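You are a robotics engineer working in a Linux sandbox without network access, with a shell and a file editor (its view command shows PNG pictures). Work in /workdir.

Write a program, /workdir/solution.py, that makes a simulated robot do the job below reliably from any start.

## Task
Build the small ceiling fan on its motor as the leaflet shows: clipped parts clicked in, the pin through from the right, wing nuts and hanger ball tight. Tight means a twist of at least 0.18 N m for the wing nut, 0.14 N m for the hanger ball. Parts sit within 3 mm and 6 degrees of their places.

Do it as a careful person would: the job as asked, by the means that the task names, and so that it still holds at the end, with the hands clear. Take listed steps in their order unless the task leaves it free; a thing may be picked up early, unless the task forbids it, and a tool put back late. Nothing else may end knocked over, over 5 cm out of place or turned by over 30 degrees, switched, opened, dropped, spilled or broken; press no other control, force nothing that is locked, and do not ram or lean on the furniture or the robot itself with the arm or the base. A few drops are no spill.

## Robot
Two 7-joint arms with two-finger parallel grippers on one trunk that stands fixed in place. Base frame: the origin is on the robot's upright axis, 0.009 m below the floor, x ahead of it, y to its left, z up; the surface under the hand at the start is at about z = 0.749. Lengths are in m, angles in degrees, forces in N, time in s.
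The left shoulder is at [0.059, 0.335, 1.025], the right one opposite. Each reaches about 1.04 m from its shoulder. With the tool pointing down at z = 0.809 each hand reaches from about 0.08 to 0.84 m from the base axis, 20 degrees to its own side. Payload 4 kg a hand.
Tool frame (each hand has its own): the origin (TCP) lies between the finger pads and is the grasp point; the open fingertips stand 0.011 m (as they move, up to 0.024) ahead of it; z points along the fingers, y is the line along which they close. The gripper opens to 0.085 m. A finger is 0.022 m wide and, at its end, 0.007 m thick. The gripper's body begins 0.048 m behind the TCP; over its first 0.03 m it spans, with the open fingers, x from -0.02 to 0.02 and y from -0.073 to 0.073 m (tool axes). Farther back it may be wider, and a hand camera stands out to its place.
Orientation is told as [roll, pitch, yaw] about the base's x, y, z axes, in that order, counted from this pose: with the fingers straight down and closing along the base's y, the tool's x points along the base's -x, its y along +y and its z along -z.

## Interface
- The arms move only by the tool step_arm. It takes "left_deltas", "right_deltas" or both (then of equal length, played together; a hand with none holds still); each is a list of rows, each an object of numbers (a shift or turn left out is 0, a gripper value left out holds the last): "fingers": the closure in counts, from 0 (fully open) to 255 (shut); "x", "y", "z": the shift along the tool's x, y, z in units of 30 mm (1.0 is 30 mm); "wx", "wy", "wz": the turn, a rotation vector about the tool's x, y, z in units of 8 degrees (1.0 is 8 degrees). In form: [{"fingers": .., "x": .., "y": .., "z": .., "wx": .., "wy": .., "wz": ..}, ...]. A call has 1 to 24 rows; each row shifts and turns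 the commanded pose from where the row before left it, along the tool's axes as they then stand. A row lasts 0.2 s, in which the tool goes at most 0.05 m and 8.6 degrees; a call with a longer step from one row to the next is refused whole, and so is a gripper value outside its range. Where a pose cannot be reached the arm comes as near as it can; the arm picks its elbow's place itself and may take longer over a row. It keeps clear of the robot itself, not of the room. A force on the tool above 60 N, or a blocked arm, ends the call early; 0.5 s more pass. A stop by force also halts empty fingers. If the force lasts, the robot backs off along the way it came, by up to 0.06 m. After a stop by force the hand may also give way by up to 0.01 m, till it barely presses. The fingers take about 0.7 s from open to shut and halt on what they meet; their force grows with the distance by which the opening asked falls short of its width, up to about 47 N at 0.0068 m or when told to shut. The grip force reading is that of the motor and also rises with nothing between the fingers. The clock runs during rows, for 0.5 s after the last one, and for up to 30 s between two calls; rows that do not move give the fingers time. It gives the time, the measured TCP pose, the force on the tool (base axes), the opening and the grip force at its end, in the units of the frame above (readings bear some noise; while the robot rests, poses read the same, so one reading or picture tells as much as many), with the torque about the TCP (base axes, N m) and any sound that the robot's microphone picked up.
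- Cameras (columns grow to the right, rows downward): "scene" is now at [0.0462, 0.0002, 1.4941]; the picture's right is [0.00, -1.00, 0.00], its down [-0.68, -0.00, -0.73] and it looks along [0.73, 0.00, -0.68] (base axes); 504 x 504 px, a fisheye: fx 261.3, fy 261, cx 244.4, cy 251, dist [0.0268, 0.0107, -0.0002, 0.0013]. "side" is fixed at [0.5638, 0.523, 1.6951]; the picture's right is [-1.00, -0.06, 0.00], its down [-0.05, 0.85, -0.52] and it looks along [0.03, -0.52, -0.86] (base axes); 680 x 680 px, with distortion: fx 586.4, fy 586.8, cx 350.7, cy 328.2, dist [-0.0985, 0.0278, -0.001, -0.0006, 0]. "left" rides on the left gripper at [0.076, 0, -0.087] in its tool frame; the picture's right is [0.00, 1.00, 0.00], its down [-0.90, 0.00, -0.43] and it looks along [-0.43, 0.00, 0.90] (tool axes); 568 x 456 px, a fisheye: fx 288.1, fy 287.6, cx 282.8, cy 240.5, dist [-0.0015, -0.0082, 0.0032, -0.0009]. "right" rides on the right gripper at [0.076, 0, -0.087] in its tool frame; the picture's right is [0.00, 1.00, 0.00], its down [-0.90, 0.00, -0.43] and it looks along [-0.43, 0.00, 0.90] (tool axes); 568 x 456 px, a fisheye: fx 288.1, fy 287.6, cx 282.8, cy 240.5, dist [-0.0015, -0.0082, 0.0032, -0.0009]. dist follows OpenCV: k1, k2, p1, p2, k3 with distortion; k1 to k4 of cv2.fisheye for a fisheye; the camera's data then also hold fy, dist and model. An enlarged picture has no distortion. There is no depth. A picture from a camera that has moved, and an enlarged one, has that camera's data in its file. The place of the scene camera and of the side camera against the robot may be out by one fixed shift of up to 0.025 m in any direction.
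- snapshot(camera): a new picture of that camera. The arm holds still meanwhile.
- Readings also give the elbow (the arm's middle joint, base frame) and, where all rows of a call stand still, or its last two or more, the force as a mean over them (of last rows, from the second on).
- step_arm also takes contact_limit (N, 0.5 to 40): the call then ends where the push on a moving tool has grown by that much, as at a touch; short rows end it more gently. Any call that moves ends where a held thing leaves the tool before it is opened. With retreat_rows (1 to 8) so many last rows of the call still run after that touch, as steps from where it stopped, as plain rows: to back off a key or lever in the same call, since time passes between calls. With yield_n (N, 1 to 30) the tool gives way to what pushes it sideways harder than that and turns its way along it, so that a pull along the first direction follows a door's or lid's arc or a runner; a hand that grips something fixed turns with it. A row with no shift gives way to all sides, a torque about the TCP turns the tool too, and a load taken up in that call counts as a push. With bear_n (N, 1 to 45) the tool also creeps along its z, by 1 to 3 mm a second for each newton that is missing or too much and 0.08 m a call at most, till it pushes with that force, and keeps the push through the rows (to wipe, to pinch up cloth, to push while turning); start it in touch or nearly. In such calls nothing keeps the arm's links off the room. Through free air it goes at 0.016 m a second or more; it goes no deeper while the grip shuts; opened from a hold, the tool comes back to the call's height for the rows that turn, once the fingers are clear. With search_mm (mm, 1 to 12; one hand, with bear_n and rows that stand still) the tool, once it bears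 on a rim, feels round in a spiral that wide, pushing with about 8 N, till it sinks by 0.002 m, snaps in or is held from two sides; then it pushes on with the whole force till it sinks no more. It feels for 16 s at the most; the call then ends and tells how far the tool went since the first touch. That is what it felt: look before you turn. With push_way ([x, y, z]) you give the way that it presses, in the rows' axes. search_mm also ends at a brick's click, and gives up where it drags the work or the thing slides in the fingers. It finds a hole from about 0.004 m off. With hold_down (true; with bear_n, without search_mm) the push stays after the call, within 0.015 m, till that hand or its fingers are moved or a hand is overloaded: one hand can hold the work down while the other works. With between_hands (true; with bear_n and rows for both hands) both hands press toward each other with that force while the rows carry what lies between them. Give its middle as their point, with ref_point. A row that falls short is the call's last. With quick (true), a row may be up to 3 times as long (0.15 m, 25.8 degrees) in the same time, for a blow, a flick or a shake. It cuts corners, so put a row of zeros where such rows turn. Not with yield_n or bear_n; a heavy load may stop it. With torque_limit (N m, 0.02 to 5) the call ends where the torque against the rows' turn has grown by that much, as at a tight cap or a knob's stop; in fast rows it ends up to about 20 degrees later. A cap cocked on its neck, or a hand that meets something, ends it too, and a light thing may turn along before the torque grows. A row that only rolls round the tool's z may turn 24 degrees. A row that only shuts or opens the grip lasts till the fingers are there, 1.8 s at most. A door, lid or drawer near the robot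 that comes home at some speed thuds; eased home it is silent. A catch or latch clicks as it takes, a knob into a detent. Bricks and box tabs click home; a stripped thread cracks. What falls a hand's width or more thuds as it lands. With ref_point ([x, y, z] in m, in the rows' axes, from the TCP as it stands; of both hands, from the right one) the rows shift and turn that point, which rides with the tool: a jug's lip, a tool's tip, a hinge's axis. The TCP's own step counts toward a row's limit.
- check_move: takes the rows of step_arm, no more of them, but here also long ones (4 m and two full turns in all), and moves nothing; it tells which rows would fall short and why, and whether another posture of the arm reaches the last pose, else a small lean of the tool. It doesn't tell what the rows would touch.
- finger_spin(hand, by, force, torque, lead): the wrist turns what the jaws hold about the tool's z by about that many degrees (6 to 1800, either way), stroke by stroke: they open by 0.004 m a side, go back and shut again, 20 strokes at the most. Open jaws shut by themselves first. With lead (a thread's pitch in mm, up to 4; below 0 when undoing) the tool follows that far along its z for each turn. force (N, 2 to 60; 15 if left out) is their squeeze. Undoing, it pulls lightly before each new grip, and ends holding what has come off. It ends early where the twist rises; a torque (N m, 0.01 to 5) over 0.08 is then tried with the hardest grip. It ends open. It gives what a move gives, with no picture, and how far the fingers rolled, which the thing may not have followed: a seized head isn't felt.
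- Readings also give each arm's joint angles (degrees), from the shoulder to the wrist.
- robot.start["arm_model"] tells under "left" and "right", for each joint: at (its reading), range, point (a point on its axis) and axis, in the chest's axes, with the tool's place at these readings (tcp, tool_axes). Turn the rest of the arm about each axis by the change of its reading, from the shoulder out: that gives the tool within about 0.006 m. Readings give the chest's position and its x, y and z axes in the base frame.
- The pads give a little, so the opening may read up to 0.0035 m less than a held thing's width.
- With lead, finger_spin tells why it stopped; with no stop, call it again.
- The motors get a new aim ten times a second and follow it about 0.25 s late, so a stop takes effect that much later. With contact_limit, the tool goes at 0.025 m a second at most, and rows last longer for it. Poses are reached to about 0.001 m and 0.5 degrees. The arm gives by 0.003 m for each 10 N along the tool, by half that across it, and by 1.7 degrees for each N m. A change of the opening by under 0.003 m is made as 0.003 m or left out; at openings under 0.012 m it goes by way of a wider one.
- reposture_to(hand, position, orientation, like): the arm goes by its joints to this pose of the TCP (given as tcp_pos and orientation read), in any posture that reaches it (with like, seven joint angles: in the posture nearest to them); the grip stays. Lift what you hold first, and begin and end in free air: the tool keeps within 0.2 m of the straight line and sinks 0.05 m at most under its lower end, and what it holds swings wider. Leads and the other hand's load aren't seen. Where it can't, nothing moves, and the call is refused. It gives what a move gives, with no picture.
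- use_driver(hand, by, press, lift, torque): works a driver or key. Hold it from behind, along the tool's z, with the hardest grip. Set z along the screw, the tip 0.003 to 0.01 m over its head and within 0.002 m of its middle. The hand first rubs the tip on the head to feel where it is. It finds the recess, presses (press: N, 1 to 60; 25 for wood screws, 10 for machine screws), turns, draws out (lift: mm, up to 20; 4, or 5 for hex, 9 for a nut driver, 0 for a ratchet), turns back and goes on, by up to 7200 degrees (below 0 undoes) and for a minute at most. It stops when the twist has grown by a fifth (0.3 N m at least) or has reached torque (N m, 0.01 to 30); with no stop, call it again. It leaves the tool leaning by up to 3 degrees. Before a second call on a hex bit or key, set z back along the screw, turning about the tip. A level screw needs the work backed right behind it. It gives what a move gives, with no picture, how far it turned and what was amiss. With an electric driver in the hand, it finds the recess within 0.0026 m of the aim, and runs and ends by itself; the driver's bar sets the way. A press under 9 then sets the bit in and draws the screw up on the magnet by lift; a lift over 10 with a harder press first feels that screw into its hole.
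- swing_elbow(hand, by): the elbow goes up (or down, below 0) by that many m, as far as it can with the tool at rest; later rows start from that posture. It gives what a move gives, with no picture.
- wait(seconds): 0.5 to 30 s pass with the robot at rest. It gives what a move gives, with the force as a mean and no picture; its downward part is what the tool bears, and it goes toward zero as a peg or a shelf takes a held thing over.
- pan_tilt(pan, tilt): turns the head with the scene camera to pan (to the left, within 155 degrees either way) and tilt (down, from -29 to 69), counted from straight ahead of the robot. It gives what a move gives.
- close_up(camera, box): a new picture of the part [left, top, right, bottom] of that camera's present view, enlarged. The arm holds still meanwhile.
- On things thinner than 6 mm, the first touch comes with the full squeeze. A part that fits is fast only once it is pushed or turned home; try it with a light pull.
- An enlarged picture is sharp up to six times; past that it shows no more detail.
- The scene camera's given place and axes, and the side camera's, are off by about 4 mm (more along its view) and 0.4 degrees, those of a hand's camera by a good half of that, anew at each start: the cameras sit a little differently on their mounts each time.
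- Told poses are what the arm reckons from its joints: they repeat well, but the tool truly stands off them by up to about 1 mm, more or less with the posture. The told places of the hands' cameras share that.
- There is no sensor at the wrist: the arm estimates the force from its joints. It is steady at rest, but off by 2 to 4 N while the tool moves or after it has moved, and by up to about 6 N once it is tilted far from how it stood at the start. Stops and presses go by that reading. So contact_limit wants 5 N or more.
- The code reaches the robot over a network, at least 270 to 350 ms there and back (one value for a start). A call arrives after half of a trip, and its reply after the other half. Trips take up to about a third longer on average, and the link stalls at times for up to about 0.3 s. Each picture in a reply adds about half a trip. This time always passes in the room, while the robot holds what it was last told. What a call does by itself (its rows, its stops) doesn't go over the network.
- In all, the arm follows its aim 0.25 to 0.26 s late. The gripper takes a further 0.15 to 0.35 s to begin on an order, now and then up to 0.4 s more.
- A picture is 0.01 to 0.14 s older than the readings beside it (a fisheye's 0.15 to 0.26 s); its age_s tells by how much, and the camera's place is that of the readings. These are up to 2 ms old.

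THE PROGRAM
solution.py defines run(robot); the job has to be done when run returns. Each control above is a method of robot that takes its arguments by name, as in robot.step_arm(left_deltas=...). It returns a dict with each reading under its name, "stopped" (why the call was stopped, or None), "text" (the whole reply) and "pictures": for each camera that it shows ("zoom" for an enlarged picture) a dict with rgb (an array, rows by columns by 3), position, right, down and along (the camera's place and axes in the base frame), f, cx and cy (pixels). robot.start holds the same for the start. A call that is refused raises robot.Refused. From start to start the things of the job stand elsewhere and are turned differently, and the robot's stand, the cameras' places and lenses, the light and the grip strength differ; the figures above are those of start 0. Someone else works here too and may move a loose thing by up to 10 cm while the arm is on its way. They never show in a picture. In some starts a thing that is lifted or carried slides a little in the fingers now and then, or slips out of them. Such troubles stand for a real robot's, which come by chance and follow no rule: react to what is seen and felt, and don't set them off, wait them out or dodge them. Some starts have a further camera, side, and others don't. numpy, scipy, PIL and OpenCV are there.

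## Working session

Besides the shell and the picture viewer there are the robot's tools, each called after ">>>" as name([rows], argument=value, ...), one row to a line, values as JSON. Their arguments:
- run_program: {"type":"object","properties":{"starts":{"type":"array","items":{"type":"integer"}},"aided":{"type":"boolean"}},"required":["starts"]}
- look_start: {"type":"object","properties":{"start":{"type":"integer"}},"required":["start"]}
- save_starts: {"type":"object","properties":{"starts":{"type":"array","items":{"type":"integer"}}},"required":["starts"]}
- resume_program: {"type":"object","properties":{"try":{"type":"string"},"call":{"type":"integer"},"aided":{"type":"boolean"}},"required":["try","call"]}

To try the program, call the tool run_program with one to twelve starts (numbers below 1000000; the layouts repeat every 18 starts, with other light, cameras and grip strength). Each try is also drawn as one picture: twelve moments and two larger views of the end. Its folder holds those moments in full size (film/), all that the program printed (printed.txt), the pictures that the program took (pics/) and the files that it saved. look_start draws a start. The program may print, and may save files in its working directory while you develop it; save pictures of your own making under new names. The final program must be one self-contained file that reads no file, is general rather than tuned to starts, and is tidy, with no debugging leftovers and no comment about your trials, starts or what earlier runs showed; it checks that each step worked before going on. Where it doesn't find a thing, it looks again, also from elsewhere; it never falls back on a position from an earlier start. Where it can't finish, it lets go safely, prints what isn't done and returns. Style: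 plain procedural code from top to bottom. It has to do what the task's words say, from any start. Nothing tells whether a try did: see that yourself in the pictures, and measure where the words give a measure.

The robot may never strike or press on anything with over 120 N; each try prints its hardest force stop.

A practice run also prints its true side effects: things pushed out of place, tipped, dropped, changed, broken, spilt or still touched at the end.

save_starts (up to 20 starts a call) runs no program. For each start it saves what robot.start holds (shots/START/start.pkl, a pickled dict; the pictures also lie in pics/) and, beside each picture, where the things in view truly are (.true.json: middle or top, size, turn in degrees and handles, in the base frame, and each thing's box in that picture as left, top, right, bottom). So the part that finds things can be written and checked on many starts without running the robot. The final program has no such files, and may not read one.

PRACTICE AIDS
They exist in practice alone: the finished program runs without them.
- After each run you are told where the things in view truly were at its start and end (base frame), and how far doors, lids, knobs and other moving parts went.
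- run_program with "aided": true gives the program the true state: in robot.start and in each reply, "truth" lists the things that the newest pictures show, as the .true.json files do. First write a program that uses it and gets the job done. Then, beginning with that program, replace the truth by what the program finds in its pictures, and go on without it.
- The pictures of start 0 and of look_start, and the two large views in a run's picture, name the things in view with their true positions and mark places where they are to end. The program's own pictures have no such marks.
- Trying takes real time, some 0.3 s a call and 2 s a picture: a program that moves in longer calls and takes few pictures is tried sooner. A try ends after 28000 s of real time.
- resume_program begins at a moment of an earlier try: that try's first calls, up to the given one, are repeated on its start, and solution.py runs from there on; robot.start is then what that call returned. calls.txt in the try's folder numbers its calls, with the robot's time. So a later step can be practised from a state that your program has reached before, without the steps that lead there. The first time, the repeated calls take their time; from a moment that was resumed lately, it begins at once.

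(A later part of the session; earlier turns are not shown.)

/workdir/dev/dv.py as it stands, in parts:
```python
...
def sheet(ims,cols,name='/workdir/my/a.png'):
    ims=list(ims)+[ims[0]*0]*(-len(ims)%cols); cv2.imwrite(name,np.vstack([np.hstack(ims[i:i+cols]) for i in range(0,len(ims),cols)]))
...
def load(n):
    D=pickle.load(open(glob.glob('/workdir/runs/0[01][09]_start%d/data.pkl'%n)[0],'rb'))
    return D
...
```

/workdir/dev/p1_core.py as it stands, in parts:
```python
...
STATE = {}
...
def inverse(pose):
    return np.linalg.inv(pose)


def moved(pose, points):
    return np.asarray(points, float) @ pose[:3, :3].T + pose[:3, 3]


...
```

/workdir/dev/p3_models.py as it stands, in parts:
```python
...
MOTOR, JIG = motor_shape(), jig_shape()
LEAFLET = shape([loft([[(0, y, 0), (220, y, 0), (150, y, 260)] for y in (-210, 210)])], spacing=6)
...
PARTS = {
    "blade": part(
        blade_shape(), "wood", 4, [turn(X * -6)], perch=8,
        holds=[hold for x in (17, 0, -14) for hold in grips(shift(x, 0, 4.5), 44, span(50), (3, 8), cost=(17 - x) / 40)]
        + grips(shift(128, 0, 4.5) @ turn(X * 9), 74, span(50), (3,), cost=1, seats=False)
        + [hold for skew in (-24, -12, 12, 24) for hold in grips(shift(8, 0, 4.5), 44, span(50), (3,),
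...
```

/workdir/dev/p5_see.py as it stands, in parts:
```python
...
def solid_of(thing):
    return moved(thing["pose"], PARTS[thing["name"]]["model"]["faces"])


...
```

```bash
cd /workdir; grep -h SOUND runs/026_*/log.txt | cut -d' ' -f3- | sort | uniq -c; ./L 026 3 150
```

```text
     23 SOUND heard snap
      5 SOUND heard thud
152 t324 == CHECKPOINT lined up terminal block
153 t325 feel None [-0.35 -0.11 -0.12] [0.4 1.3 -0.4]
157 t329 let go terminal block 0.59 (0.22 0.33) 2.28
158 t332 easiest right 0.03 0.00
165 t342 feel None [-0.13 0.38 1.36] [0.9 0.4 2.4]
166 t343 press None [635.9 -142.6 844.6] [-1.9 -0.7 10.6] [-0.08 0.17 -0.05] w0.0
167 t344 press None [635.9 -142.7 844.5] [-1.2 -0.4 16. ] [-0.01 0.17 -0.08] w0.0
168 t346 press None [635.6 -142.8 844.3] [0.3 0.1 21.5] [-0.05 0.16 0.01] w0.0
169 t347 SOUND heard snap
169 t347 press None [635.5 -143.2 843.1] [-1.9 -2. 28.5] [0.01 0.38 -0.03] w0.0 {heard:snap}
180 t362 inspect terminal block True 0.51 0.51 [-0.57 -0.33 -0.09] low 52.68 tilt 1.19
180 t362 FITTED terminal block [-0.68 -0.25 -0.08] 1.19 failures 0
189 t376 inspect capacitor False 0.96 0.55 [-0.55 0.07 -0.01] low -0.12 tilt 90.54
193 t384 top capacitor 0.28 0.61
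198 t395 top capacitor 0.02 0.67
198 t395 plan capacitor {hand:left cost:10.35 final:False seats:True width:26 take:([0. 0. 1.] 40.00) put:([0. 0. 1.] 40.00)}
207 t418 pick capacitor left lean 50.00 support 0.46 shift [0.9 -0.08 -0.02]
211 t423 feel None [0.46 0.54 0.42] [0.3 2.6 3.1]
213 t426 shut [-0.04 -0.06 -0.08] [-1.3 2.8 1. ] 25.90 26 49.3
216 t429 load capacitor 0.41 0.41 [0.17 -0.26 -0.22] [-0.24 1.44 -0.07] w 25.90 0
217 t431 == CHECKPOINT picked capacitor
221 t440 load capacitor 0.44 0.44 [0.32 -0.06 0.23] [-0.11 -1.1 -0.04] w 25.90 0
222 t442 feel None [0.26 -0.11 -0.28] [0.8 3.6 3.2]
226 t446 let go capacitor 0.58 (0.62 0.49) inf
227 t448 plan capacitor {hand:right cost:2.18 final:True seats:True width:26 take:([0. 0. 1.] 40.00) put:([0. 0. 1.] 40.00)}
236 t473 pick capacitor right lean 20.00 support 0.00 shift [-0.01 0.02 -0. ]
236 t473 FAILED advance (capacitor) the capacitor has moved
243 t487 UNTANGLE
249 t501 inspect capacitor False -0.50 0.00 [-0.18 -0.01 -0.02] low -0.61 tilt 0.54
249 t501 FAILED advance (capacitor) the capacitor is not where it was
316 t615 stock 0 ((blade 1.15) (blade 1.14) (blade 1.12) (blade 1.04) (canopy 1.14) (yoke cover 1.10) (downrod 2.53) (clamp 1.14) (clamp 1.14) (clamp 1.14) (clamp 1.12) (hanger ball 1.02) (capacitor 0
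325 t660 inspect capacitor False 0.47 0.21 [-2.05 0.11 1.13] low 18.28 tilt 90.23
325 t660 FAILED advance (capacitor) the capacitor is not where it was
390 t764 stock 0 ((blade 1.15) (blade 1.14) (blade 1.14) (blade 1.04) (canopy 1.12) (yoke cover 1.08) (downrod 2.51) (clamp 1.16) (clamp 1.14) (clamp 1.14) (clamp 1.09) (hanger ball 1.04) (capacitor 0
396 t806 UNTANGLE
402 t820 inspect capacitor False 0.44 0.12 [-2.77 -0.68 -1.65] low 16.85 tilt 91.45
402 t820 FAILED advance (capacitor) the capacitor is not where it was
467 t926 stock 0 ((blade 1.16) (blade 1.16) (blade 1.13) (blade 1.11) (canopy 1.14) (yoke cover 1.08) (downrod 2.61) (clamp 1.15) (clamp 1.15) (clamp 1.15) (clamp 1.13) (hanger ball 1.10) (capacitor 0
476 t974 inspect capacitor False 0.78 0.46 [-0.79 0.76 0.83] low 0.05 tilt 0.10
480 t982 top capacitor 0.19 1.00
480 t982 plan capacitor {hand:right cost:7.67 final:True seats:True width:26 take:([0. 0. 1.] 40.00) put:([0. 0. 1.] 40.00)}
485 t990 pick capacitor right lean 30.00 support 0.40 shift [0.23 -0.19 0. ]
489 t996 feel None [-0.06 0.57 -0.25] [-0.4 0.3 -0.3]
490 t998 shut [-0.06 0.77 1.15] [0.6 0. 0.4] 25.90 26 49.4
493 t1000 load capacitor 0.56 0.56 [-0.13 0.23 -0.2 ] [0.72 -0.34 0.54] w 25.90 0
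494 t1002 == CHECKPOINT picked capacitor
498 t1009 load capacitor UNCLEAR 0.38 0.38 [-0.06 -0.04 -0.05] [-0.09 0.22 -0.02] w 25.90 0
498 t1009 motor 0.56 [-0.11 -0.8 0.25]
502 t1014 loadWIDE capacitor 0.51 0.70 [-5.26 -0.4 0.55] [-1.13 -9.5 -0.93] w 25.90 60
506 t1022 load capacitor UNCLEAR 0.45 0.45 [0.07 -0.06 0.04] [-0.16 -1.11 -0.15] w 25.90 0
506 t1022 motor 0.57 [-0.04 -0.37 0.27]
509 t1026 == CHECKPOINT lined up capacitor
510 t1028 feel None [-0.48 0.12 0.36] [1.1 -0.1 -0.3]
514 t1033 let go capacitor 0.31 (1.30 0.92) 2.71
524 t1050 inspect capacitor True 0.19 0.21 [0.53 0.58 0.12] low 55.46 tilt 2.21
524 t1050 FAILED advance (capacitor) the capacitor is not where it was
528 t1062 real time 937.50 cpu 169.20
```

```bash
cd /workdir; ./K 026 3 4 400 0226 0325_insb 0476_insb 0493 0498 0502 0506 0514 0524; W=600 ./L 026 3 300 | grep stock | sed 's/.*hanger/hanger/'
```

```text
hanger ball 1.02) (capacitor 0.79) (pin 1.10) (wing nut 1.09) (wing nut 1.04) (wing nut 0.91) (wing nut 0.91)) MISSING ()
hanger ball 1.04) (capacitor 0.76) (pin 1.08) (wing nut 1.07) (wing nut 1.05) (wing nut 0.98) (wing nut 0.86)) MISSING ()
hanger ball 1.10) (capacitor 0.80) (pin 1.06) (wing nut 1.11) (wing nut 1.10) (wing nut 0.99) (wing nut 0.83)) MISSING ()
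```

View /workdir/my/a.png

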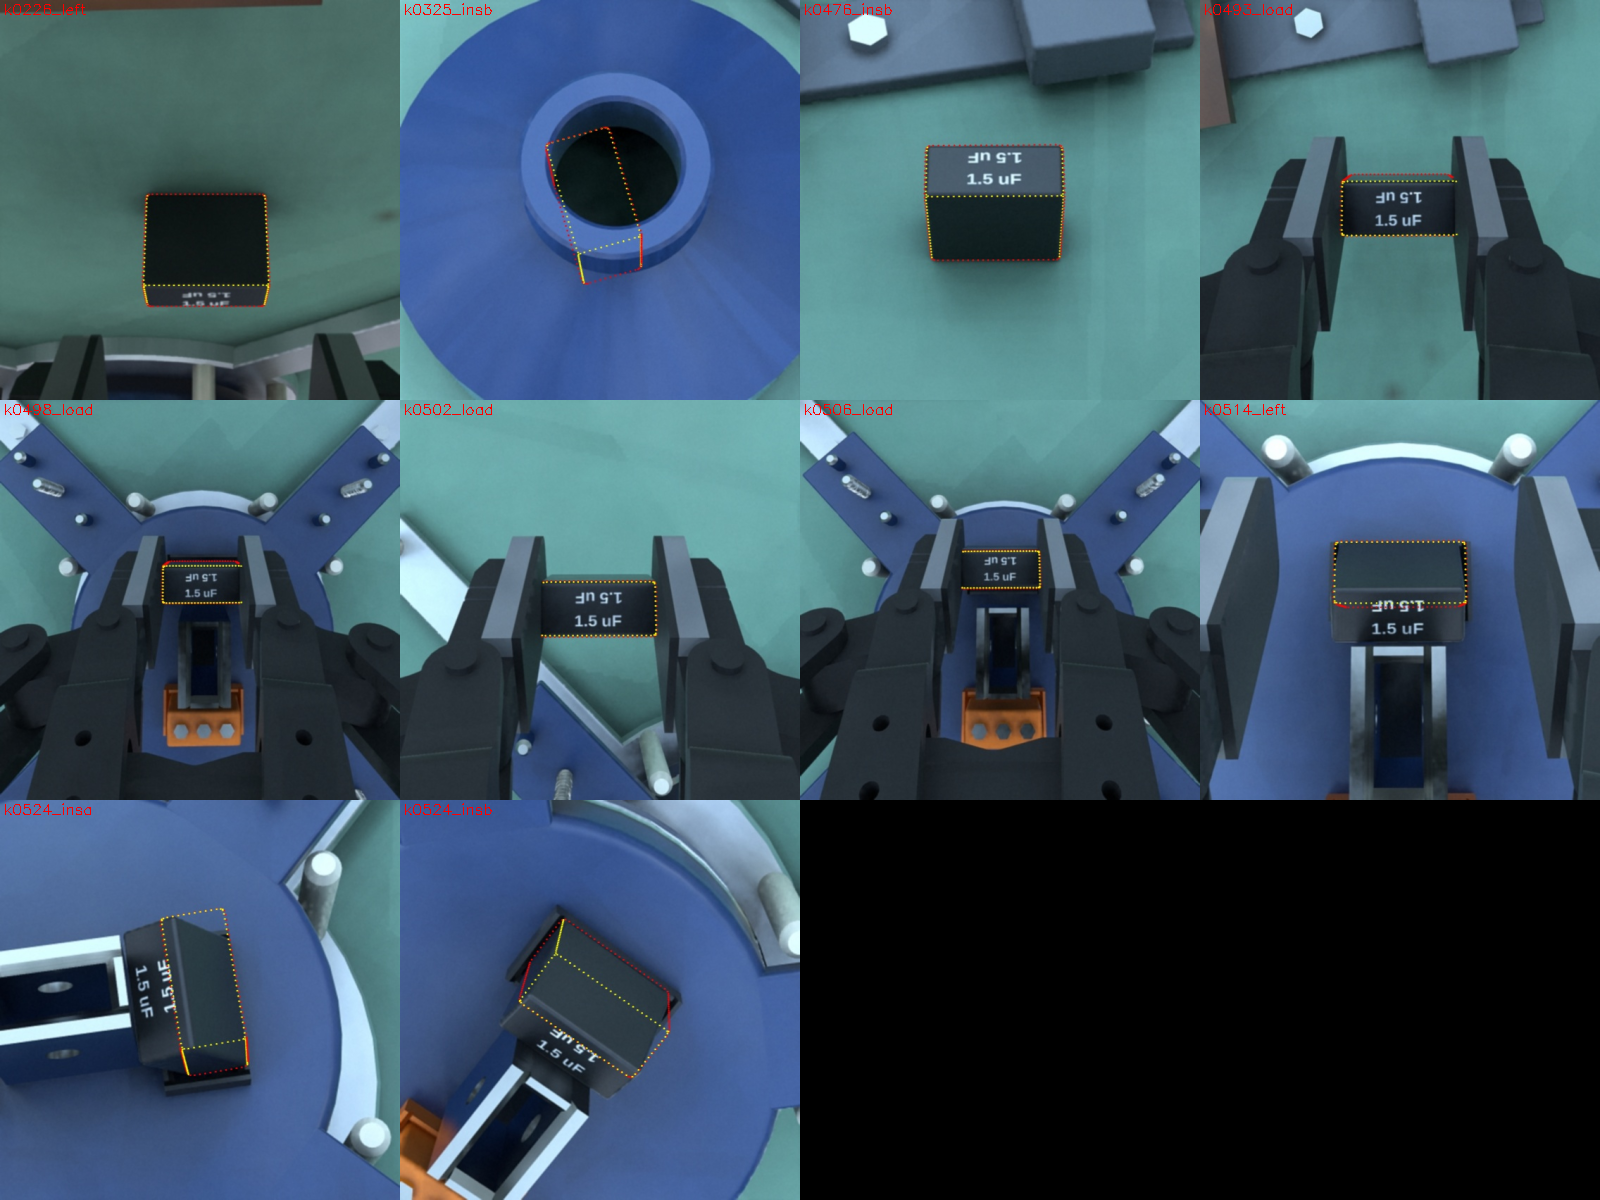

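```bash
cd /workdir; for s in 0 1 2 4 5 6 7 8 9 10 11; do echo "## $s"; ./L 026 $s | grep -E "WIDE|UNCLEAR|!!! load|CAUGHT|slipped|held thing|thud" | grep -v "row 1 .*held thing"| cut -c1-130; done
```

```text
## 0
174 t336 CAUGHT terminal block [-0.04 0.35 3.78]
190 t362 CAUGHT terminal block [-0.83 0.92 6.45]
207 t405 CAUGHT terminal block [-5.59 1.44 4.63]
213 t415 load terminal block UNCLEAR 0.37 0.37 [0.31 0. 0.15] [0.01 -1.7 -0.16] w 26.00 0
322 t595 STOPPED step_arm row 16 (right hand): the held thing left the tool
322 t595 SOUND heard thud
322 t595 FAILED advance (capacitor) the capacitor has slipped out
450 t831 load capacitor UNCLEAR 0.34 0.34 [-0.11 -0. 0. ] [-0.03 0.02 -0.02] w 26.00 0
461 t848 load capacitor UNCLEAR 0.30 0.30 [-0.02 -0.11 0.08] [-0.28 0.03 -0.15] w 26.00 0
780 t1394 CAUGHT blade [0.36 -0.35 4.18]
851 t1524 STOPPED step_arm row 6 (left hand): the held thing left the tool
851 t1524 FAILED advance (blade) the blade has slipped out
1153 t2053 STOPPED step_arm row 11 (right hand): the held thing left the tool
1153 t2053 FAILED advance (clamp) the clamp has slipped out
1329 t2365 CAUGHT wing nut [0.39 -0.04 4.09]
1342 t2381 CAUGHT wing nut [0.28 -0.21 4.66]
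1461 t2615 load wing nut UNCLEAR 0.36 0.36 [0.01 -0.17 0. ] [-0. 0.16 0.12] w 31.30 0
1484 t2649 load wing nut UNCLEAR 0.35 0.35 [-0.11 0.01 -0.1 ] [-0.02 -0. 0.01] w 31.30 0
1704 t3119 STOPPED step_arm row 17 (right hand): the held thing left the tool
1704 t3119 FAILED advance (wing nut) the wing nut has slipped out
1922 t3525 load downrod UNCLEAR 0.27 0.27 [0.01 -0.07 0.01] [-0.03 -0.47 -0.02] w 20.80 0
1930 t3536 load downrod UNCLEAR 0.28 0.28 [0.01 -0.06 0.01] [-0.01 -0.4 0.04] w 20.80 0
1978 t3608 CAUGHT pin [-0.64 -11.77 0.03]
2150 t3914 load hanger ball UNCLEAR 0.52 0.52 [-0.16 0.08 -0.18] [0.25 0.59 0.04] w 39.70 0
2158 t3924 load hanger ball UNCLEAR 0.49 0.49 [0.04 0.12 -0.02] [0.42 -0.22 0.08] w 39.70 0
## 1
171 t343 STOPPED step_arm row 13 (right hand): the held thing left the tool
171 t343 SOUND heard thud
171 t343 FAILED advance (terminal block) the terminal block has slipped out
269 t539 load terminal block UNCLEAR 0.44 0.44 [0.1 -0.22 0.1 ] [0.39 1.16 -0.02] w 26.00 0
320 t624 load terminal block UNCLEAR 0.43 0.43 [0.42 0.01 0.3 ] [0.06 -2.44 -0.02] w 26.00 0
538 t1018 load capacitor UNCLEAR 0.31 0.31 [0.1 0.06 0.07] [0.09 -0.65 0.12] w 26.00 0
546 t1029 load capacitor UNCLEAR 0.34 0.34 [-0.09 -0.02 -0.09] [-0.07 0.42 -0.02] w 26.00 0
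680 t1248 STOPPED step_arm row 2 (left hand): the held thing left the tool
680 t1248 FAILED advance (blade) the blade has slipped out
884 t1612 load clamp UNCLEAR 0.14 0.14 [0.26 -0.02 0.22] [-0.07 -1.32 0.08] w 49.30 0
884 t1612 err!!! load clamp [2.28 -1.75 -0.03] tilt 0/4
888 t1618 load clamp UNCLEAR 0.24 0.24 [-0.58 0.03 -0.43] [0.31 -0.5 -0.28] w 49.30 60
888 t1618 err!!! load clamp [3.71 -2.82 -3.64] tilt 0/42
892 t1625 load clamp UNCLEAR 0.23 0.23 [-0.53 0.01 -0.46] [0.14 -0.32 -0.18] w 49.30 0
892 t1625 err!!! load clamp [3.72 -3.45 -4.03] tilt 0/42
896 t1631 CAUGHT clamp [0.41 0. 8.29]
901 t1638 load clamp UNCLEAR 0.21 0.21 [-0.09 0.02 0.02] [0.18 1.7 -0.31] w 49.30 60
901 t1638 err!!! load clamp [3.79 -3.64 -4.83] tilt 0/48
905 t1644 load clamp UNCLEAR 0.23 0.23 [0.02 -0.02 0.02] [0.05 -0.13 -0.08] w 49.30 0
905 t1644 err!!! load clamp [3.7 -3.79 -5.04] tilt 0/48
910 t1660 CAUGHT clamp [2.12 -2.56 6.87]
916 t1670 load clamp UNCLEAR 0.15 0.15 [-0.18 -0. -0.14] [0.06 -0.12 -0.07] w 49.30 0
916 t1670 err!!! load clamp [-0.39 5.61 -4.63] tilt 0/49
1089 t1948 load wing nut UNCLEAR 0.23 0.23 [-0.05 -0.03 -0. ] [0.03 0.48 -0.01] w 31.20 0
1459 t2725 load wing nut UNCLEAR 0.16 0.16 [-0.56 -0.2 -0.32] [-0.54 -0.66 0.47] w 11.50 0
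1459 t2725 err!!! load wing nut [2.91 -6.15 -0.49] tilt 91/83
1465 t2741 load wing nut UNCLEAR 0.05 0.05 [-0.02 -0.01 -0.01] [-0.02 0.05 0.03] w 11.50 0
1465 t2741 err!!! load wing nut [-6.35 -0.77 -0.43] tilt 90/83
1621 t3051 load downrod UNCLEAR 0.24 0.24 [0.06 0.04 0.02] [-0.05 -0.45 0.01] w 20.80 0
1629 t3062 load downrod UNCLEAR 0.21 0.21 [0.05 -0.05 0.02] [-0.15 -0.47 -0.05] w 20.80 0
1633 t3068 CAUGHT downrod [0.13 0.48 28.21]
1642 t3079 load downrod UNCLEAR 0.17 0.17 [0.06 -0.04 0.02] [-0.11 -0.56 -0.04] w 20.80 0
1783 t3325 CAUGHT yoke cover [0.54 -0.87 5.42]
1788 t3333 loadWIDE yoke cover 0.22 0.57 [-4.37 0.16 3.72] [-0.22 -0.14 -0.16] w 32.50 60
1792 t3340 load yoke cover UNCLEAR 0.17 0.17 [-0.14 -0.02 -0.19] [-0.18 0.06 -0.1 ] w 32.50 0
1792 t3340 err!!! load yoke cover [0.36 -1.04 3.17] tilt 0/2
1794 t3348 CAUGHT yoke cover [0.53 -1.13 2.92]
1796 t3353 STOPPED step_arm row 7 (left hand): the held thing left the tool
1796 t3353 SOUND heard thud
1796 t3353 FAILED advance (yoke cover) the yoke cover has slipped out
2002 t3715 load hanger ball UNCLEAR 0.45 0.45 [0.14 -0.09 0.18] [-0.34 -0.27 -0.07] w 39.50 0
2010 t3727 load hanger ball UNCLEAR 0.45 0.45 [0.17 0.04 0.14] [0.14 -0.5 0.03] w 39.50 0
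## 2
344 t642 load capacitor UNCLEAR 0.38 0.38 [0.07 0.08 0.12] [0.24 0.82 -0.1 ] w 26.00 0
352 t652 load capacitor UNCLEAR 0.32 0.32 [0.06 0.09 0.1 ] [0.13 0.02 -0. ] w 26.00 0
663 t1133 load clamp UNCLEAR 0.36 0.36 [0.28 -0.21 0.16] [-0.07 -0.45 -0.29] w 21.60 0
671 t1144 load clamp UNCLEAR 0.35 0.35 [-0.02 -0.36 -0.01] [-0.2 -0.18 -0.36] w 21.60 0
812 t1442 load wing nut UNCLEAR 0.33 0.33 [-0.18 0.15 -0.13] [0.03 0.24 0.19] w 31.20 0
952 t1711 load wing nut UNCLEAR 0.34 0.34 [0.12 0.1 0.07] [0.08 0.12 -0.09] w 31.20 0
1385 t2524 CAUGHT canopy [0.4 -0.48 53.96]
1398 t2541 CAUGHT canopy [-0.17 -1.12 53.92]
1455 t2636 load hanger ball UNCLEAR 0.45 0.45 [0.01 -0.13 -0.02] [-0.4 -0.02 -0.07] w 38.80 0
## 4
170 t335 load terminal block UNCLEAR 0.19 0.19 [0.4 -0.11 0.26] [-0.28 -3.65 -0.12] w 25.80 0
174 t340 loadWIDE terminal block 0.15 0.65 [1.32 -0. 3.57] [-0.1 2.83 0.21] w 25.80 60
250 t468 load capacitor UNCLEAR 0.42 0.42 [0.07 -0.07 0.07] [-0. -0.37 -0.11] w 25.80 0
264 t499 load capacitor UNCLEAR 0.39 0.39 [0.07 -0.02 0.02] [-0.01 -1.51 0.05] w 25.80 0
268 t504 CAUGHT capacitor [-0.2 0.41 4.72]
975 t1779 STOPPED step_arm row 9 (right hand): the held thing left the tool
975 t1779 SOUND heard thud
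975 t1779 FAILED advance (wing nut) the wing nut has slipped out
1062 t1937 load wing nut UNCLEAR 0.16 0.16 [-0.02 -0.56 -0.1 ] [-0.32 -2.25 -0.19] w 14.10 0
1062 t1937 err!!! load wing nut [2.33 0.89 -1.7 ] tilt 119/108
1067 t1944 load wing nut UNCLEAR 0.14 0.14 [-0.03 -0.05 -0.03] [0.02 -0.14 0.06] w 13.70 0
1099 t1998 load wing nut UNCLEAR 0.33 0.33 [-0.01 -0. 0.01] [0.06 0.11 -0.04] w 31.20 0
1347 t2529 load downrod UNCLEAR 0.28 0.28 [0.02 -0.05 0.01] [0.04 -0.03 0.01] w 20.90 0
1355 t2541 load downrod UNCLEAR 0.33 0.33 [0.05 -0.02 0.02] [-0.05 0. -0.1 ] w 20.90 0
## 5
374 t700 load capacitor UNCLEAR 0.41 0.41 [-0.05 -0.1 0.09] [-0.1 -0.18 0.06] w 26.00 0
385 t718 load capacitor UNCLEAR 0.33 0.33 [-0.12 -0.09 -0.02] [-0.27 0.64 -0.21] w 26.00 0
389 t722 CAUGHT capacitor [0.17 0.22 3.83]
398 t733 load capacitor UNCLEAR 0.27 0.27 [0. 0.06 0.01] [0.13 -0.25 0.02] w 26.00 0
403 t756 CAUGHT capacitor [-4.29 -1.39 2.59]
409 t766 load capacitor UNCLEAR 0.36 0.36 [0.06 0.07 0.08] [0.19 -1.09 -0.01] w 26.00 0
452 t839 load capacitor UNCLEAR 0.36 0.36 [0.03 -0.17 0.09] [-0.35 -0.64 -0.4 ] w 26.00 0
463 t857 load capacitor UNCLEAR 0.37 0.37 [-0.14 -0.06 -0.01] [-0.1 0. -0.06] w 26.00 0
547 t988 STOPPED step_arm row 2 (left hand): the held thing left the tool
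547 t988 FAILED advance (blade) the blade has slipped out
638 t1166 err!!! load blade [0.12 -0.59 2.51] tilt 1/0
721 t1313 err!!! load blade [1.04 -0.15 3.35] tilt 9/8
726 t1322 err!!! load blade [0.62 0.52 3.37] tilt 6/6
826 t1479 load clamp UNCLEAR 0.39 0.39 [-0.18 0.02 -0.09] [-0.01 -0.06 0.09] w 21.60 0
834 t1491 load clamp UNCLEAR 0.41 0.41 [-0.18 -0.31 -0.1 ] [-0.3 0.03 -0.13] w 21.60 0
1001 t1778 load clamp UNCLEAR 0.35 0.35 [-0.35 -0.1 -0.22] [-0.02 0.24 -0.16] w 21.60 0
1009 t1792 load clamp UNCLEAR 0.38 0.38 [0.11 -0.11 0.08] [-0.04 -0.23 -0.06] w 21.30 0
1043 t1843 STOPPED step_arm row 12 (right hand): the held thing left the tool
1043 t1843 SOUND heard thud
1043 t1843 FAILED advance (clamp) the clamp has slipped out
1173 t2072 load wing nut UNCLEAR 0.20 0.20 [0.07 0.16 0.07] [0.44 -0.21 -0.74] w 31.20 0
1173 t2072 err!!! load wing nut [-0.63 -0.72 3.97] tilt 0/1
1185 t2087 CAUGHT wing nut [0.13 -0.25 4.21]
1299 t2318 err!!! load wing nut [-0.44 -0.16 2.84] tilt 20/20
1431 t2595 load wing nut UNCLEAR 0.11 0.11 [0.2 -0.27 0.1 ] [-0.16 -2.32 0.2 ] w 9.10 0
1431 t2595 err!!! load wing nut [-4.33 3.86 1.67] tilt 86/92
1437 t2610 load wing nut UNCLEAR 0.10 0.10 [0.02 0.02 0.01] [0.01 -0.05 0.03] w 9.10 0
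1437 t2610 err!!! load wing nut [0.97 4.94 1.86] tilt 90/96
1593 t2925 err!!! load wing nut [-2.49 2.42 0.3 ] tilt 91/90
1598 t2934 err!!! load wing nut [-1.34 -0.16 2.89] tilt 1/1
1602 t2939 CAUGHT wing nut [-0.17 -0.6 2.79]
1775 t3281 load downrod UNCLEAR 0.32 0.32 [-0.01 0.01 0.01] [-0. -0.55 -0.03] w 20.80 0
1783 t3291 load downrod UNCLEAR 0.36 0.36 [-0. -0.12 0.02] [-0.2 -0.11 -0.11] w 20.80 0
2025 t3706 load hanger ball UNCLEAR 0.47 0.47 [-0.17 -0.1 -0.15] [-0.29 0.54 -0.05] w 39.30 0
## 6
263 t486 load capacitor UNCLEAR 0.32 0.32 [-0.08 0.06 -0.05] [0.15 0.12 0.06] w 25.80 0
271 t496 load capacitor UNCLEAR 0.37 0.37 [-0.04 0.02 -0.03] [0. 0.04 0.05] w 25.80 0
435 t767 load blade UNCLEAR 0.19 0.19 [-0.06 -0.08 -0.01] [0.05 -3.42 0.51] w 44.10 0
435 t767 err!!! load blade [2.67 2.49 16.88] tilt 0/18
439 t773 load blade UNCLEAR 0.22 0.22 [0.08 -0.24 0.36] [3.07 -3.64 -0.39] w 44.10 60
439 t773 err!!! load blade [2.71 2.54 16.29] tilt 0/18
443 t778 load blade UNCLEAR 0.10 0.10 [-0.09 -0.04 -0. ] [0.27 -0.57 0.4 ] w 44.10 0
443 t778 err!!! load blade [2.38 2.79 15.69] tilt 0/18
620 t1060 CAUGHT clamp [0.43 0.96 11.67]
633 t1079 CAUGHT clamp [0.73 0.81 11.23]
679 t1159 load clamp UNCLEAR 0.39 0.39 [0.17 -0.13 0.19] [0.08 -1.45 -0.44] w 21.30 0
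679 t1159 err!!! load clamp [-1.19 -0.36 2.82] tilt 0/2
687 t1172 load clamp UNCLEAR 0.41 0.41 [-0.03 -0.05 0.09] [-0.04 -0.6 -0.05] w 21.30 0
1421 t2620 load downrod UNCLEAR 0.26 0.26 [0.02 -0.01 0.02] [0.03 -0.45 0.08] w 20.50 0
1429 t2632 load downrod UNCLEAR 0.34 0.34 [0.06 -0.12 -0. ] [-0.15 -0.66 -0.06] w 20.50 0
1518 t2772 CAUGHT pin [-3.79 -25.38 -0.03]
1531 t2793 CAUGHT pin [-3.43 -25.46 0.46]
1545 t2826 CAUGHT pin [-7.39 -11.2 1.52]
1551 t2835 load pin UNCLEAR 0.28 0.28 [-0.1 0.14 -0.07] [-0.28 0.28 -0.71] w 12.90 0
1551 t2835 err!!! load pin [3.18 11.27 -14.65] tilt 21/68
## 7
155 t318 CAUGHT terminal block [-0.35 0.15 2.74]
170 t340 CAUGHT terminal block [-0.42 -0.16 2.66]
254 t482 load capacitor UNCLEAR 0.32 0.32 [-0.15 -0.27 -0.07] [-0.62 0.4 -0.47] w 26.00 0
265 t499 load capacitor UNCLEAR 0.36 0.36 [-0.16 0.05 -0.11] [0.1 0.77 0.08] w 26.00 0
## 8
263 t469 load capacitor UNCLEAR 0.37 0.37 [-0.08 0.12 0.01] [0.27 -0.21 0.3 ] w 26.10 0
271 t479 load capacitor UNCLEAR 0.41 0.41 [-0.07 0.02 0. ] [0.06 -0.33 0.02] w 26.10 0
679 t1132 load blade UNCLEAR 0.37 0.37 [-0.01 -0.07 -0.03] [0.06 -1.16 -0.08] w 44.10 0
679 t1132 err!!! load blade [0.6 -1.81 6.49] tilt 9/15
## 9
178 t344 CAUGHT terminal block [-0.13 0.02 4.33]
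192 t367 CAUGHT terminal block [-0.51 0.21 3.68]
209 t408 CAUGHT terminal block [-0.78 2.14 2.9 ]
372 t676 load capacitor UNCLEAR 0.35 0.35 [0.09 0.01 0.09] [-0.03 -0.82 0.01] w 26.00 0
383 t695 load capacitor UNCLEAR 0.34 0.34 [-0.1 0.02 -0.06] [0.01 0.07 0.08] w 26.00 0
387 t700 CAUGHT capacitor [0.21 0.83 2.68]
399 t719 load capacitor UNCLEAR 0.36 0.36 [0.16 -0.11 0.14] [-0.22 -0.58 -0.17] w 26.00 0
## 10
166 t310 load terminal block UNCLEAR 0.35 0.35 [-0.1 -0.07 -0.12] [-0.22 0.53 0.04] w 26.00 0
174 t320 load terminal block UNCLEAR 0.37 0.37 [0.04 0.08 0.04] [0.17 -0.48 0.11] w 26.00 0
279 t480 load capacitor UNCLEAR 0.29 0.29 [-0.13 -0.1 -0.08] [-0.32 1.2 -0.03] w 26.00 0
287 t490 load capacitor UNCLEAR 0.37 0.37 [-0.22 0.06 -0.2 ] [0.2 1.39 0.01] w 26.00 0
374 t612 load wing nut UNCLEAR 0.31 0.31 [0.07 0.07 0.06] [0.1 -0.39 -0.02] w 31.10 0
513 t829 load blade UNCLEAR 0.21 0.21 [-0.34 0.14 0.12] [-0.09 5.09 -0.12] w 44.00 0
513 t829 err!!! load blade [-0.49 0.86 8.25] tilt 0/10
517 t836 loadWIDE blade 0.28 0.64 [-0.89 -0.13 -3.69] [-0.13 10.87 -0.24] w 44.00 60
521 t843 load blade UNCLEAR 0.22 0.22 [0.49 0.01 0.23] [-0.7 -1.12 -0.38] w 44.00 0
521 t843 err!!! load blade [0.55 0. 2.57] tilt 0/4
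923 t1551 CAUGHT wing nut [-0.15 -0.23 4.74]
934 t1564 CAUGHT wing nut [0.29 0.14 3.73]
1117 t1896 STOPPED step_arm row 18 (right hand): the held thing left the tool
1117 t1896 FAILED advance (wing nut) the wing nut has slipped out
1241 t2095 CAUGHT wing nut [-0.3 0.24 3.39]
1350 t2313 load downrod UNCLEAR 0.25 0.25 [0.03 0.01 0.02] [0.03 -0.55 0. ] w 20.70 0
1358 t2324 load downrod UNCLEAR 0.23 0.23 [-0.01 0.05 0.01] [0.17 -0.04 0.03] w 20.70 0
## 11
282 t519 load capacitor UNCLEAR 0.29 0.29 [-0.01 0.18 -0.02] [0.18 -1.23 0.09] w 26.00 0
290 t531 load capacitor UNCLEAR 0.30 0.30 [0.1 -0. 0.05] [0.3 -0.54 -0.34] w 26.00 0
348 t637 STOPPED step_arm row 24 (right hand): the held thing left the tool
348 t637 FAILED advance (blade) the wing nut has slipped out
349 t638 FAILED advance (blade) the wing nut has slipped out
536 t968 err!!! load blade [-0.21 -0.3 2.52] tilt 0/2
569 t1028 STOPPED step_arm row 5 (right hand): the held thing left the tool
569 t1028 FAILED advance (blade) the blade has slipped out
```

```bash
cd /workdir
W=150 ./L 026 7 730 | grep -v "stock\|  err"; W=150 ./L 026 10 | grep "pin" | grep -v stock | head -20; cat dev/dv.py | head -60
```

```text
742 t1288 UNTANGLE
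748 t1298 inspect wing nut False 0.68 0.39 [-0.19 0.18 -0.97] low -0.49 tilt 91.49
748 t1298 err insb wing nut [0.27 0.73 -0.31] tilt 91/90
748 t1298 plan wing nut {hand:None cost:inf final:None seats:None width:None take:None put:None}
748 t1298 FAILED advance (wing nut) no grip suits the wing nut
757 t1316 inspect wing nut False 0.49 0.35 [0.13 0.11 -0.17] low -0.51 tilt 91.53
757 t1316 err insb wing nut [0.4 0.84 -0.48] tilt 92/90
757 t1316 plan wing nut {hand:None cost:inf final:None seats:None width:None take:None put:None}
757 t1316 FAILED advance (wing nut) no grip suits the wing nut
829 t1454 UNTANGLE
835 t1465 inspect wing nut False 0.69 0.40 [-0.44 0.43 -0.49] low -0.33 tilt 90.86
835 t1465 err insb wing nut [0.32 0.93 -0.19] tilt 91/90
835 t1465 plan wing nut {hand:None cost:inf final:None seats:None width:None take:None put:None}
835 t1465 FAILED advance (wing nut) no grip suits the wing nut
838 t1478 real time 1175.40 cpu 119.04
327 t542 inspect pin False 0.88 0.42 [0.53 0.41 1.46] low 0.45 tilt 0.76
327 t542 err insb pin [0.98 0.46 0.48] tilt 1/0
327 t542 plan pin {hand:right cost:9.47 final:False seats:True width:12.60 take:([0. 0. 1.] 26.60) put:([0. 0. 1.] 26.60)}
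332 t553 pick pin right lean 20.00 support 0.43 shift [-0.14 -0.85 -0.03]
332 t553 err pick pin [0.93 -0.43 0.43] tilt 1/0
338 t560 load pin 0.55 0.55 [0.32 0.39 0.01] [-0.16 0.85 -0.23] w 12.90 0
338 t560 err load pin [-0.46 -0.41 -0.11] tilt 1/6
339 t562 == CHECKPOINT picked pin
343 t568 load pin 0.50 0.50 [-0.06 -0.04 -0.04] [0.01 0. 0.04] w 12.90 0
343 t568 err load pin [0.32 -0.59 0.39] tilt 0/7
348 t574 let go pin 0.49 (2.27 0.75) inf
348 t574 err left pin [0.72 0.13 0.61] tilt 1/28
1384 t2360 inspect pin False 0.90 0.44 [0.97 -0.1 -3.39] low -0.70 tilt 8.41
1384 t2360 err insb pin [0.01 0.41 -0.57] tilt 8/107
1384 t2360 plan pin {hand:None cost:inf final:None seats:None width:None take:None put:None}
1384 t2360 FAILED advance (pin) no grip suits the pin
1393 t2381 inspect pin False 0.88 0.43 [0.12 0. 0.1 ] low -0.81 tilt 9.01
1393 t2381 err insb pin [0.12 0.42 -0.47] tilt 9/107
1393 t2381 plan pin {hand:None cost:inf final:None seats:None width:None take:None put:None}
1393 t2381 FAILED advance (pin) no grip suits the pin
import sys,glob,pickle,time
for f in sorted(glob.glob('/workdir/dev/p[0-9]*.py')): exec(compile(open(f).read(),f,'exec'))
np.set_printoptions(suppress=True,precision=2,linewidth=200)
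def overlay(view,items,size=None,blockers=()):
    im=np.ascontiguousarray(view['rgb'][:,:,::-1].clip(0,255).astype('uint8'))
    for model,pose in items:
        s,o=seen_edges(model,pose,view,blockers)
        for p,k in zip(project(view,moved(pose,model['points'][s])),o): cv2.circle(im,tuple((p*16).round().astype(int).tolist()),12,(0,0,255) if k else (0,255,255),-1,cv2.LINE_AA,4)
    return cv2.resize(im,(size,size),interpolation=cv2.INTER_AREA) if size else im
def sheet(ims,cols,name='/workdir/my/a.png'):
    ims=list(ims)+[ims[0]*0]*(-len(ims)%cols); cv2.imwrite(name,np.vstack([np.hstack(ims[i:i+cols]) for i in range(0,len(ims),cols)]))
def desc(T): return '%s tilt %.1f yaw %.1f'%(T[:3,3],between(T[:3,2],Z),heading(T[:3,0]))
def fit_dims(make,dims,groups,spreads=(1.0,.6,.4,.25,.2,.15),vs=0.3,prior=2.0):
    """groups: list of [pose, views, slack(, blockers)]; per-view shifts allowed (sigma vs)."""
    dims=np.array(dims,float); nd=len(dims); nv=sum(len(g[1]) for g in groups); n=nd+6*len(groups)+3*nv; x=np.zeros(n)
    K=np.diag(1/np.r_[np.full(nd,prior),np.concatenate([np.r_[g[2][:3],np.radians(g[2][3:])] for g in groups]),np.full(3*nv,vs)]**2)
    for sp in np.repeat(spreads,3):
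        m=make(*dims); D=[]
        for i in range(nd):
            for e in (1e-3,-1e-3,2e-4,-2e-4):
                q=make(*(dims+e*np.eye(nd)[i]))['points']
                if q.shape==m['points'].shape and abs(q-m['points']).max()<.05: D.append((q-m['points'])/e); break
            else: D.append(m['points']*0)
        D=np.array(D); A=K.copy(); b=-K@x; k=0; sc=[]
        for gi,g in enumerate(groups):
            for v in g[1]:
                o=nd+6*len(groups)+3*k; k+=1; T=shift(*x[o:o+3])@g[0]; bl=g[3] if len(g)>3 else ()
                e=find_edges(m,T,v,2.5*sp,bl)
                if not e: continue
                s,_=seen_edges(m,T,v,bl); er,w,sl,P=edge_errors(e,T,sp); J=np.zeros((len(er),n)); sc.append(w.mean())
                J[:,:nd]=np.einsum('dni,ni->nd',D[:,s],sl@T[:3,:3]); J[:,nd+6*gi:nd+6*gi+6]=np.c_[sl,np.cross(P-T[:3,3],sl)]; J[:,o:o+3]=sl
                W=J.T*w/(.3+2*sp)**2; A+=W@J; b+=W@er
        d=np.linalg.solve(A,b); x+=d; dims+=d[:nd]
        for gi,g in enumerate(groups):
            q=d[nd+6*gi:nd+6*gi+6]; g[0]=g[0].copy(); g[0][:3,:3]=turn(np.degrees(q[3:]))[:3,:3]@g[0][:3,:3]; g[0][:3,3]+=q[:3]
    print('dims',dims,'score %.2f'%np.mean(sc),'shift rms %.2f'%x[-3*nv:].std(),desc(groups[0][0]))
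    return make(*dims),dims
def load(n):
    D=pickle.load(open(glob.glob('/workdir/runs/0[01][09]_start%d/data.pkl'%n)[0],'rb'))
    return D
def fl(v): return v|{'rgb':v['rgb'].astype(np.float32)}
def pic(v,size=None):
    im=np.ascontiguousarray(v['rgb'][:,:,::-1].clip(0,255).astype('uint8'))
    return cv2.resize(im,(size,size),interpolation=cv2.INTER_AREA) if size else im
SETS=[0,1,2,3,4,5,6,8,10,12,14,17]
def prep(v):
    v=fl(v); v['camera']=v.get('hand','scene')
    v['gripper']=[moved(v['tool'],np.concatenate([box(a,b,s*c,s*d,e,f) for a,b,c,d,e,f in gripper_boxes(v['opening'])[:5] for s in (1,-1)]))] if 'tool' in v else []
    return v
def setup(n):
    D=load(n); STATE['greens']={}; STATE['failures']=0; STATE['motor']=D['M']['right']; STATE['bench']=STATE['motor']@shift(0,0,-53)
    for h in HANDS: colour_masks(prep(D['cal'][h][0]))
    return D
TN={'small blade':'blade','blade clamp':'clamp','short downrod':'downrod','clevis pin':'pin','yoke cover':'yoke cover','ceiling canopy':'canopy','wing nut':'wing nut'}
def check(things,truth):
    out=[]
    for t in things:
        c=[1000*np.array(q['centre'])-middle_of(t['name'],t['pose']) for q in truth if TN.get(q['name'])==t['name']]
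        e=min(np.linalg.norm(x[:2]) for x in c) if c else -1
        out.append('%s %.2f/%.0f%s'%(t['name'].split()[-1],t['merit'],e,'!!!' if e>10 else ''))
```

```bash
cd /workdir/dev; tail -n +61 dv.py; cat >> dv.py <<'E'
def topview(extra=(),size=520,half=330):
    im=np.full((size,size,3),230,np.uint8); B=inverse(STATE['bench']); items=[(moved(STATE['bench'],JIG['faces']),(150,150,150)),(moved(STATE['motor'],MOTOR['faces']),(180,90,40)),(moved(STATE['leaflet'],LEAFLET['faces']),(255,255,255))]
    C={'wood':(60,110,170),'blue':(200,80,30),'black':(20,20,20),'orange':(0,120,255),'brass':(0,200,220),'steel':(0,0,255)}
    items+=[(solid_of(t),C[PARTS[t['name']]['colour']]) for t in STATE['things']]+[(e,(0,160,0)) for e in extra]
    F=[(f[:,2].max(),f,c) for s,c in items for f in moved(B,s)]
    for z,f,c in sorted(F,key=lambda x:x[0]): cv2.fillConvexPoly(im,np.round((size/2-f[:,1::-1]*size/2/half)*16).astype(np.int32),tuple(int(v*(0.7+0.3*min(z,80)/80)) for v in c),cv2.LINE_AA,4)
    return im
E
cat > /tmp/a.py <<'E'
from dv import *
ims=[]
for s in (7,8,9,10,11,6):
    f=sorted(glob.glob(f'/workdir/runs/026_start{s}/ck_*.pkl'),key=lambda f:int(f.split('_')[-2]))[-2]
    STATE.update(pickle.load(open(f,'rb'))[0]); im=topview(); cv2.putText(im,str(s),(5,20),0,.7,(0,0,0),2); ims.append(im)
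sheet(ims,3)
E
PYTHONPATH=. python3 /tmp/a.py
```

```text
    print(len(things),' '.join(out))
def why(t,place,ways=None):
    name=t['name']; H=PARTS[name]['grips']; P=place@H['pose']; pts=np.concatenate([obstacles(all_but(t)),cloud_of(name,place)]); R=[]; cnt=[0,0,0]
    for i,p in enumerate(P):
        l=lift_off_bench(p,H['width'][i]); lean=between(p[:3,2],-Z)
        if l>1.5 or lean>68: continue
        cnt[0]+=1; st=[float(strain(h,p)) for h in HANDS]
        if min(st)==np.inf: continue
        cnt[1]+=1; p=shift(0,0,l)@p; q=pts[np.linalg.norm(pts-p[:3,3],axis=1)<250]; a=best_access(q,p,H['span'][i],ways or [Z,-p[:3,2]])
        loc=moved(inverse(p),q); loc[:,1]=abs(loc[:,1]); B=gripper_boxes(H['span'][i]+7); hit=np.all((loc[:,None]>B[:,0::2]-.3)&(loc[:,None]<B[:,1::2]+.3),2)
        R.append((round(a[0],1),round(lean),np.round(st,1).tolist(),np.flatnonzero(hit.any(0)).tolist(),moved(inverse(STATE['bench']),q[hit.any(1)][:1]).round().tolist()))
    print('  why',name,desc(inverse(STATE['bench'])@place),cnt,sum(r[0]<99 for r in R),[str(r).replace('np.float64','') for r in sorted(R)[:3]])
import json
def runview(run,k,C=np.eye(4),hand='right'):
    f=sorted(glob.glob('/workdir/runs/%s*/pics/*zoom.png'%run))[k] if isinstance(k,int) else glob.glob('/workdir/runs/%s*/pics/%s_zoom.png'%(run,k))[0]
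    j=json.load(open(f[:-3]+'json')); j={a:np.array(b) if isinstance(b,list) else b for a,b in j.items()}
    return view_of(j|{'rgb':cv2.imread(f)[:,:,::-1]},C)|{'camera':hand}
def ck(run,call=None):
    fs=sorted(glob.glob('/workdir/runs/%s*/ck_%s_*.pkl'%(run,call or '*')),key=lambda f:int(f.split('_')[-2])); s,d=pickle.load(open(fs[-1],'rb')); STATE.update(s); return d
def note(*a): print(*a)
def keep(*a): passTraceback (most recent call last):
  File "/tmp/a.py", line 1, in <module>
    from dv import *
  File "/workdir/dev/dv.py", line 2, in <module>
    for f in sorted(glob.glob('/workdir/dev/p[0-9]*.py')): exec(compile(open(f).read(),f,'exec'))
                                                           ~~~~^^^^^^^^^^^^^^^^^^^^^^^^^^^^^^^^^^
  File "/workdir/dev/p1_core.py", line 7, in <module>
    import cv2
ModuleNotFoundError: No module named 'cv2'
```

View /workdir/my/a.png

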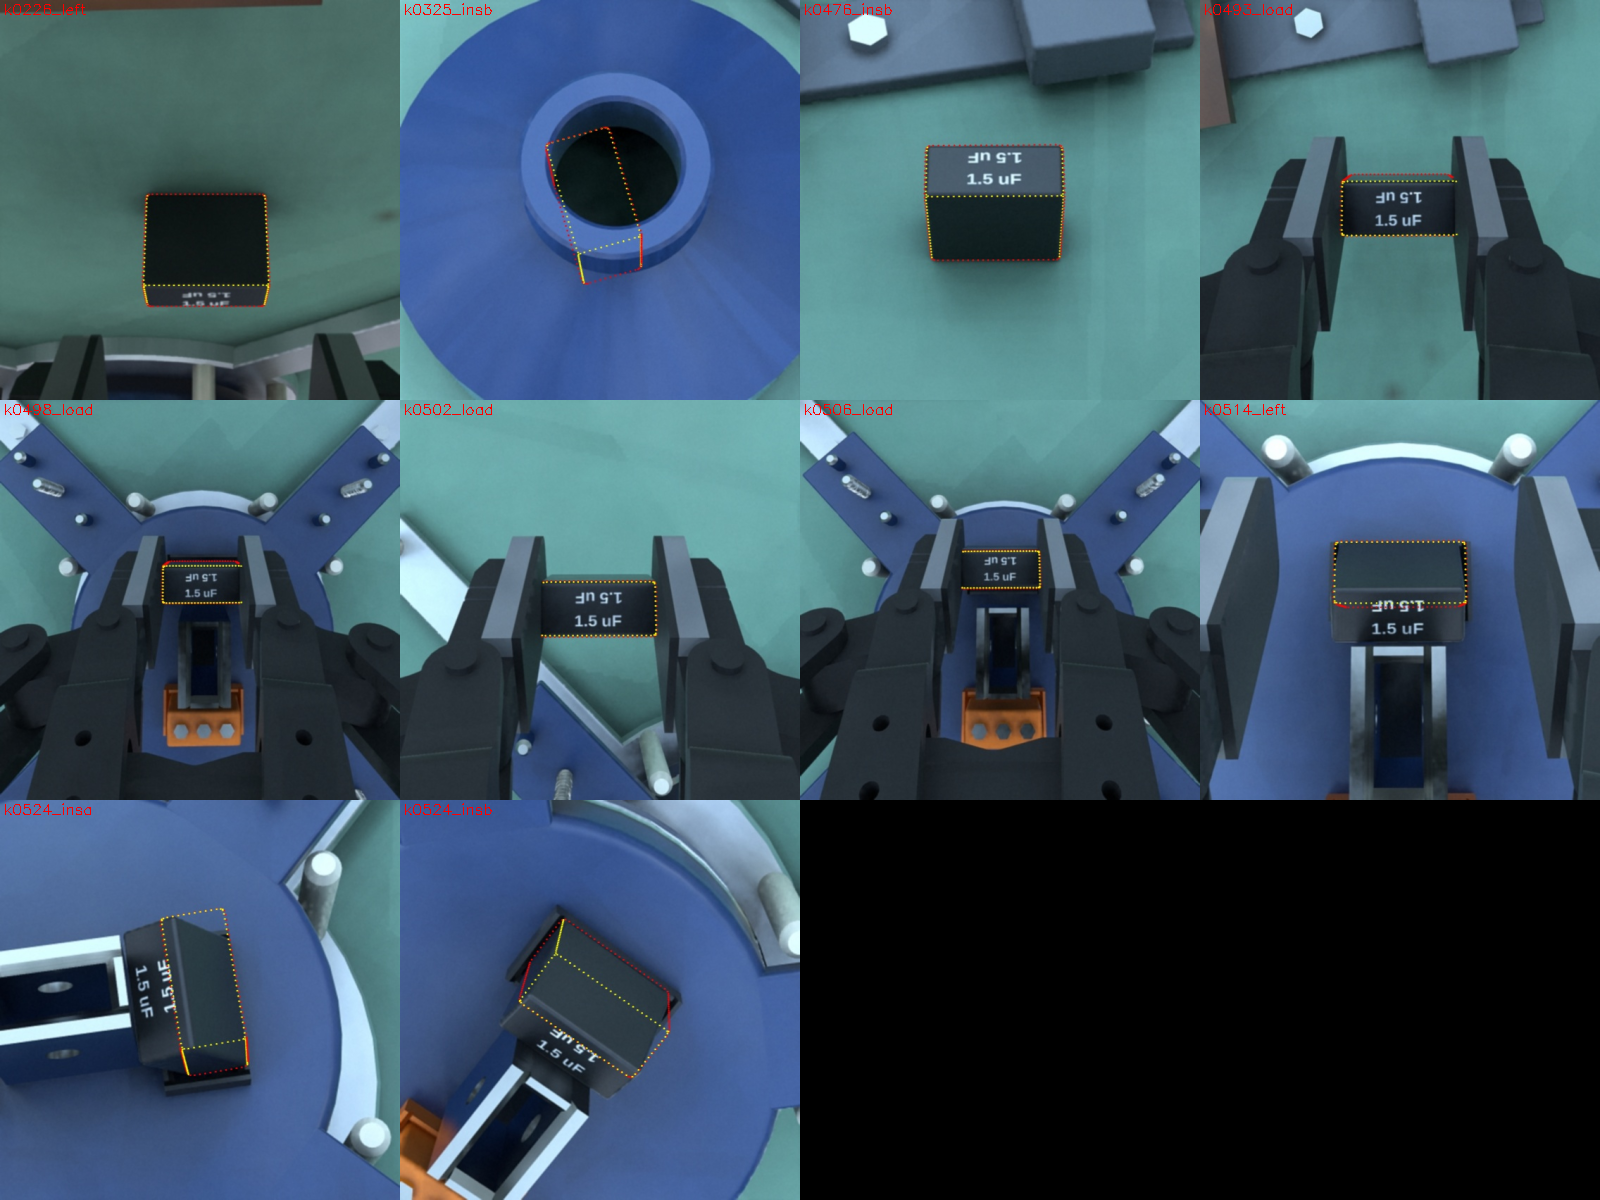

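```bash
cd /workdir; cat > P <<'E'
#!/bin/bash
# P : run python from stdin (or file) with dev on the path
cd /workdir/dev; OMP_NUM_THREADS=1 OPENBLAS_NUM_THREADS=1 PYTHONPATH=/workdir/dev:$PYTHONPATH python3 "${@:--}"
E
chmod +x P; ./P /tmp/a.py && echo ok
```

```text
ok
```

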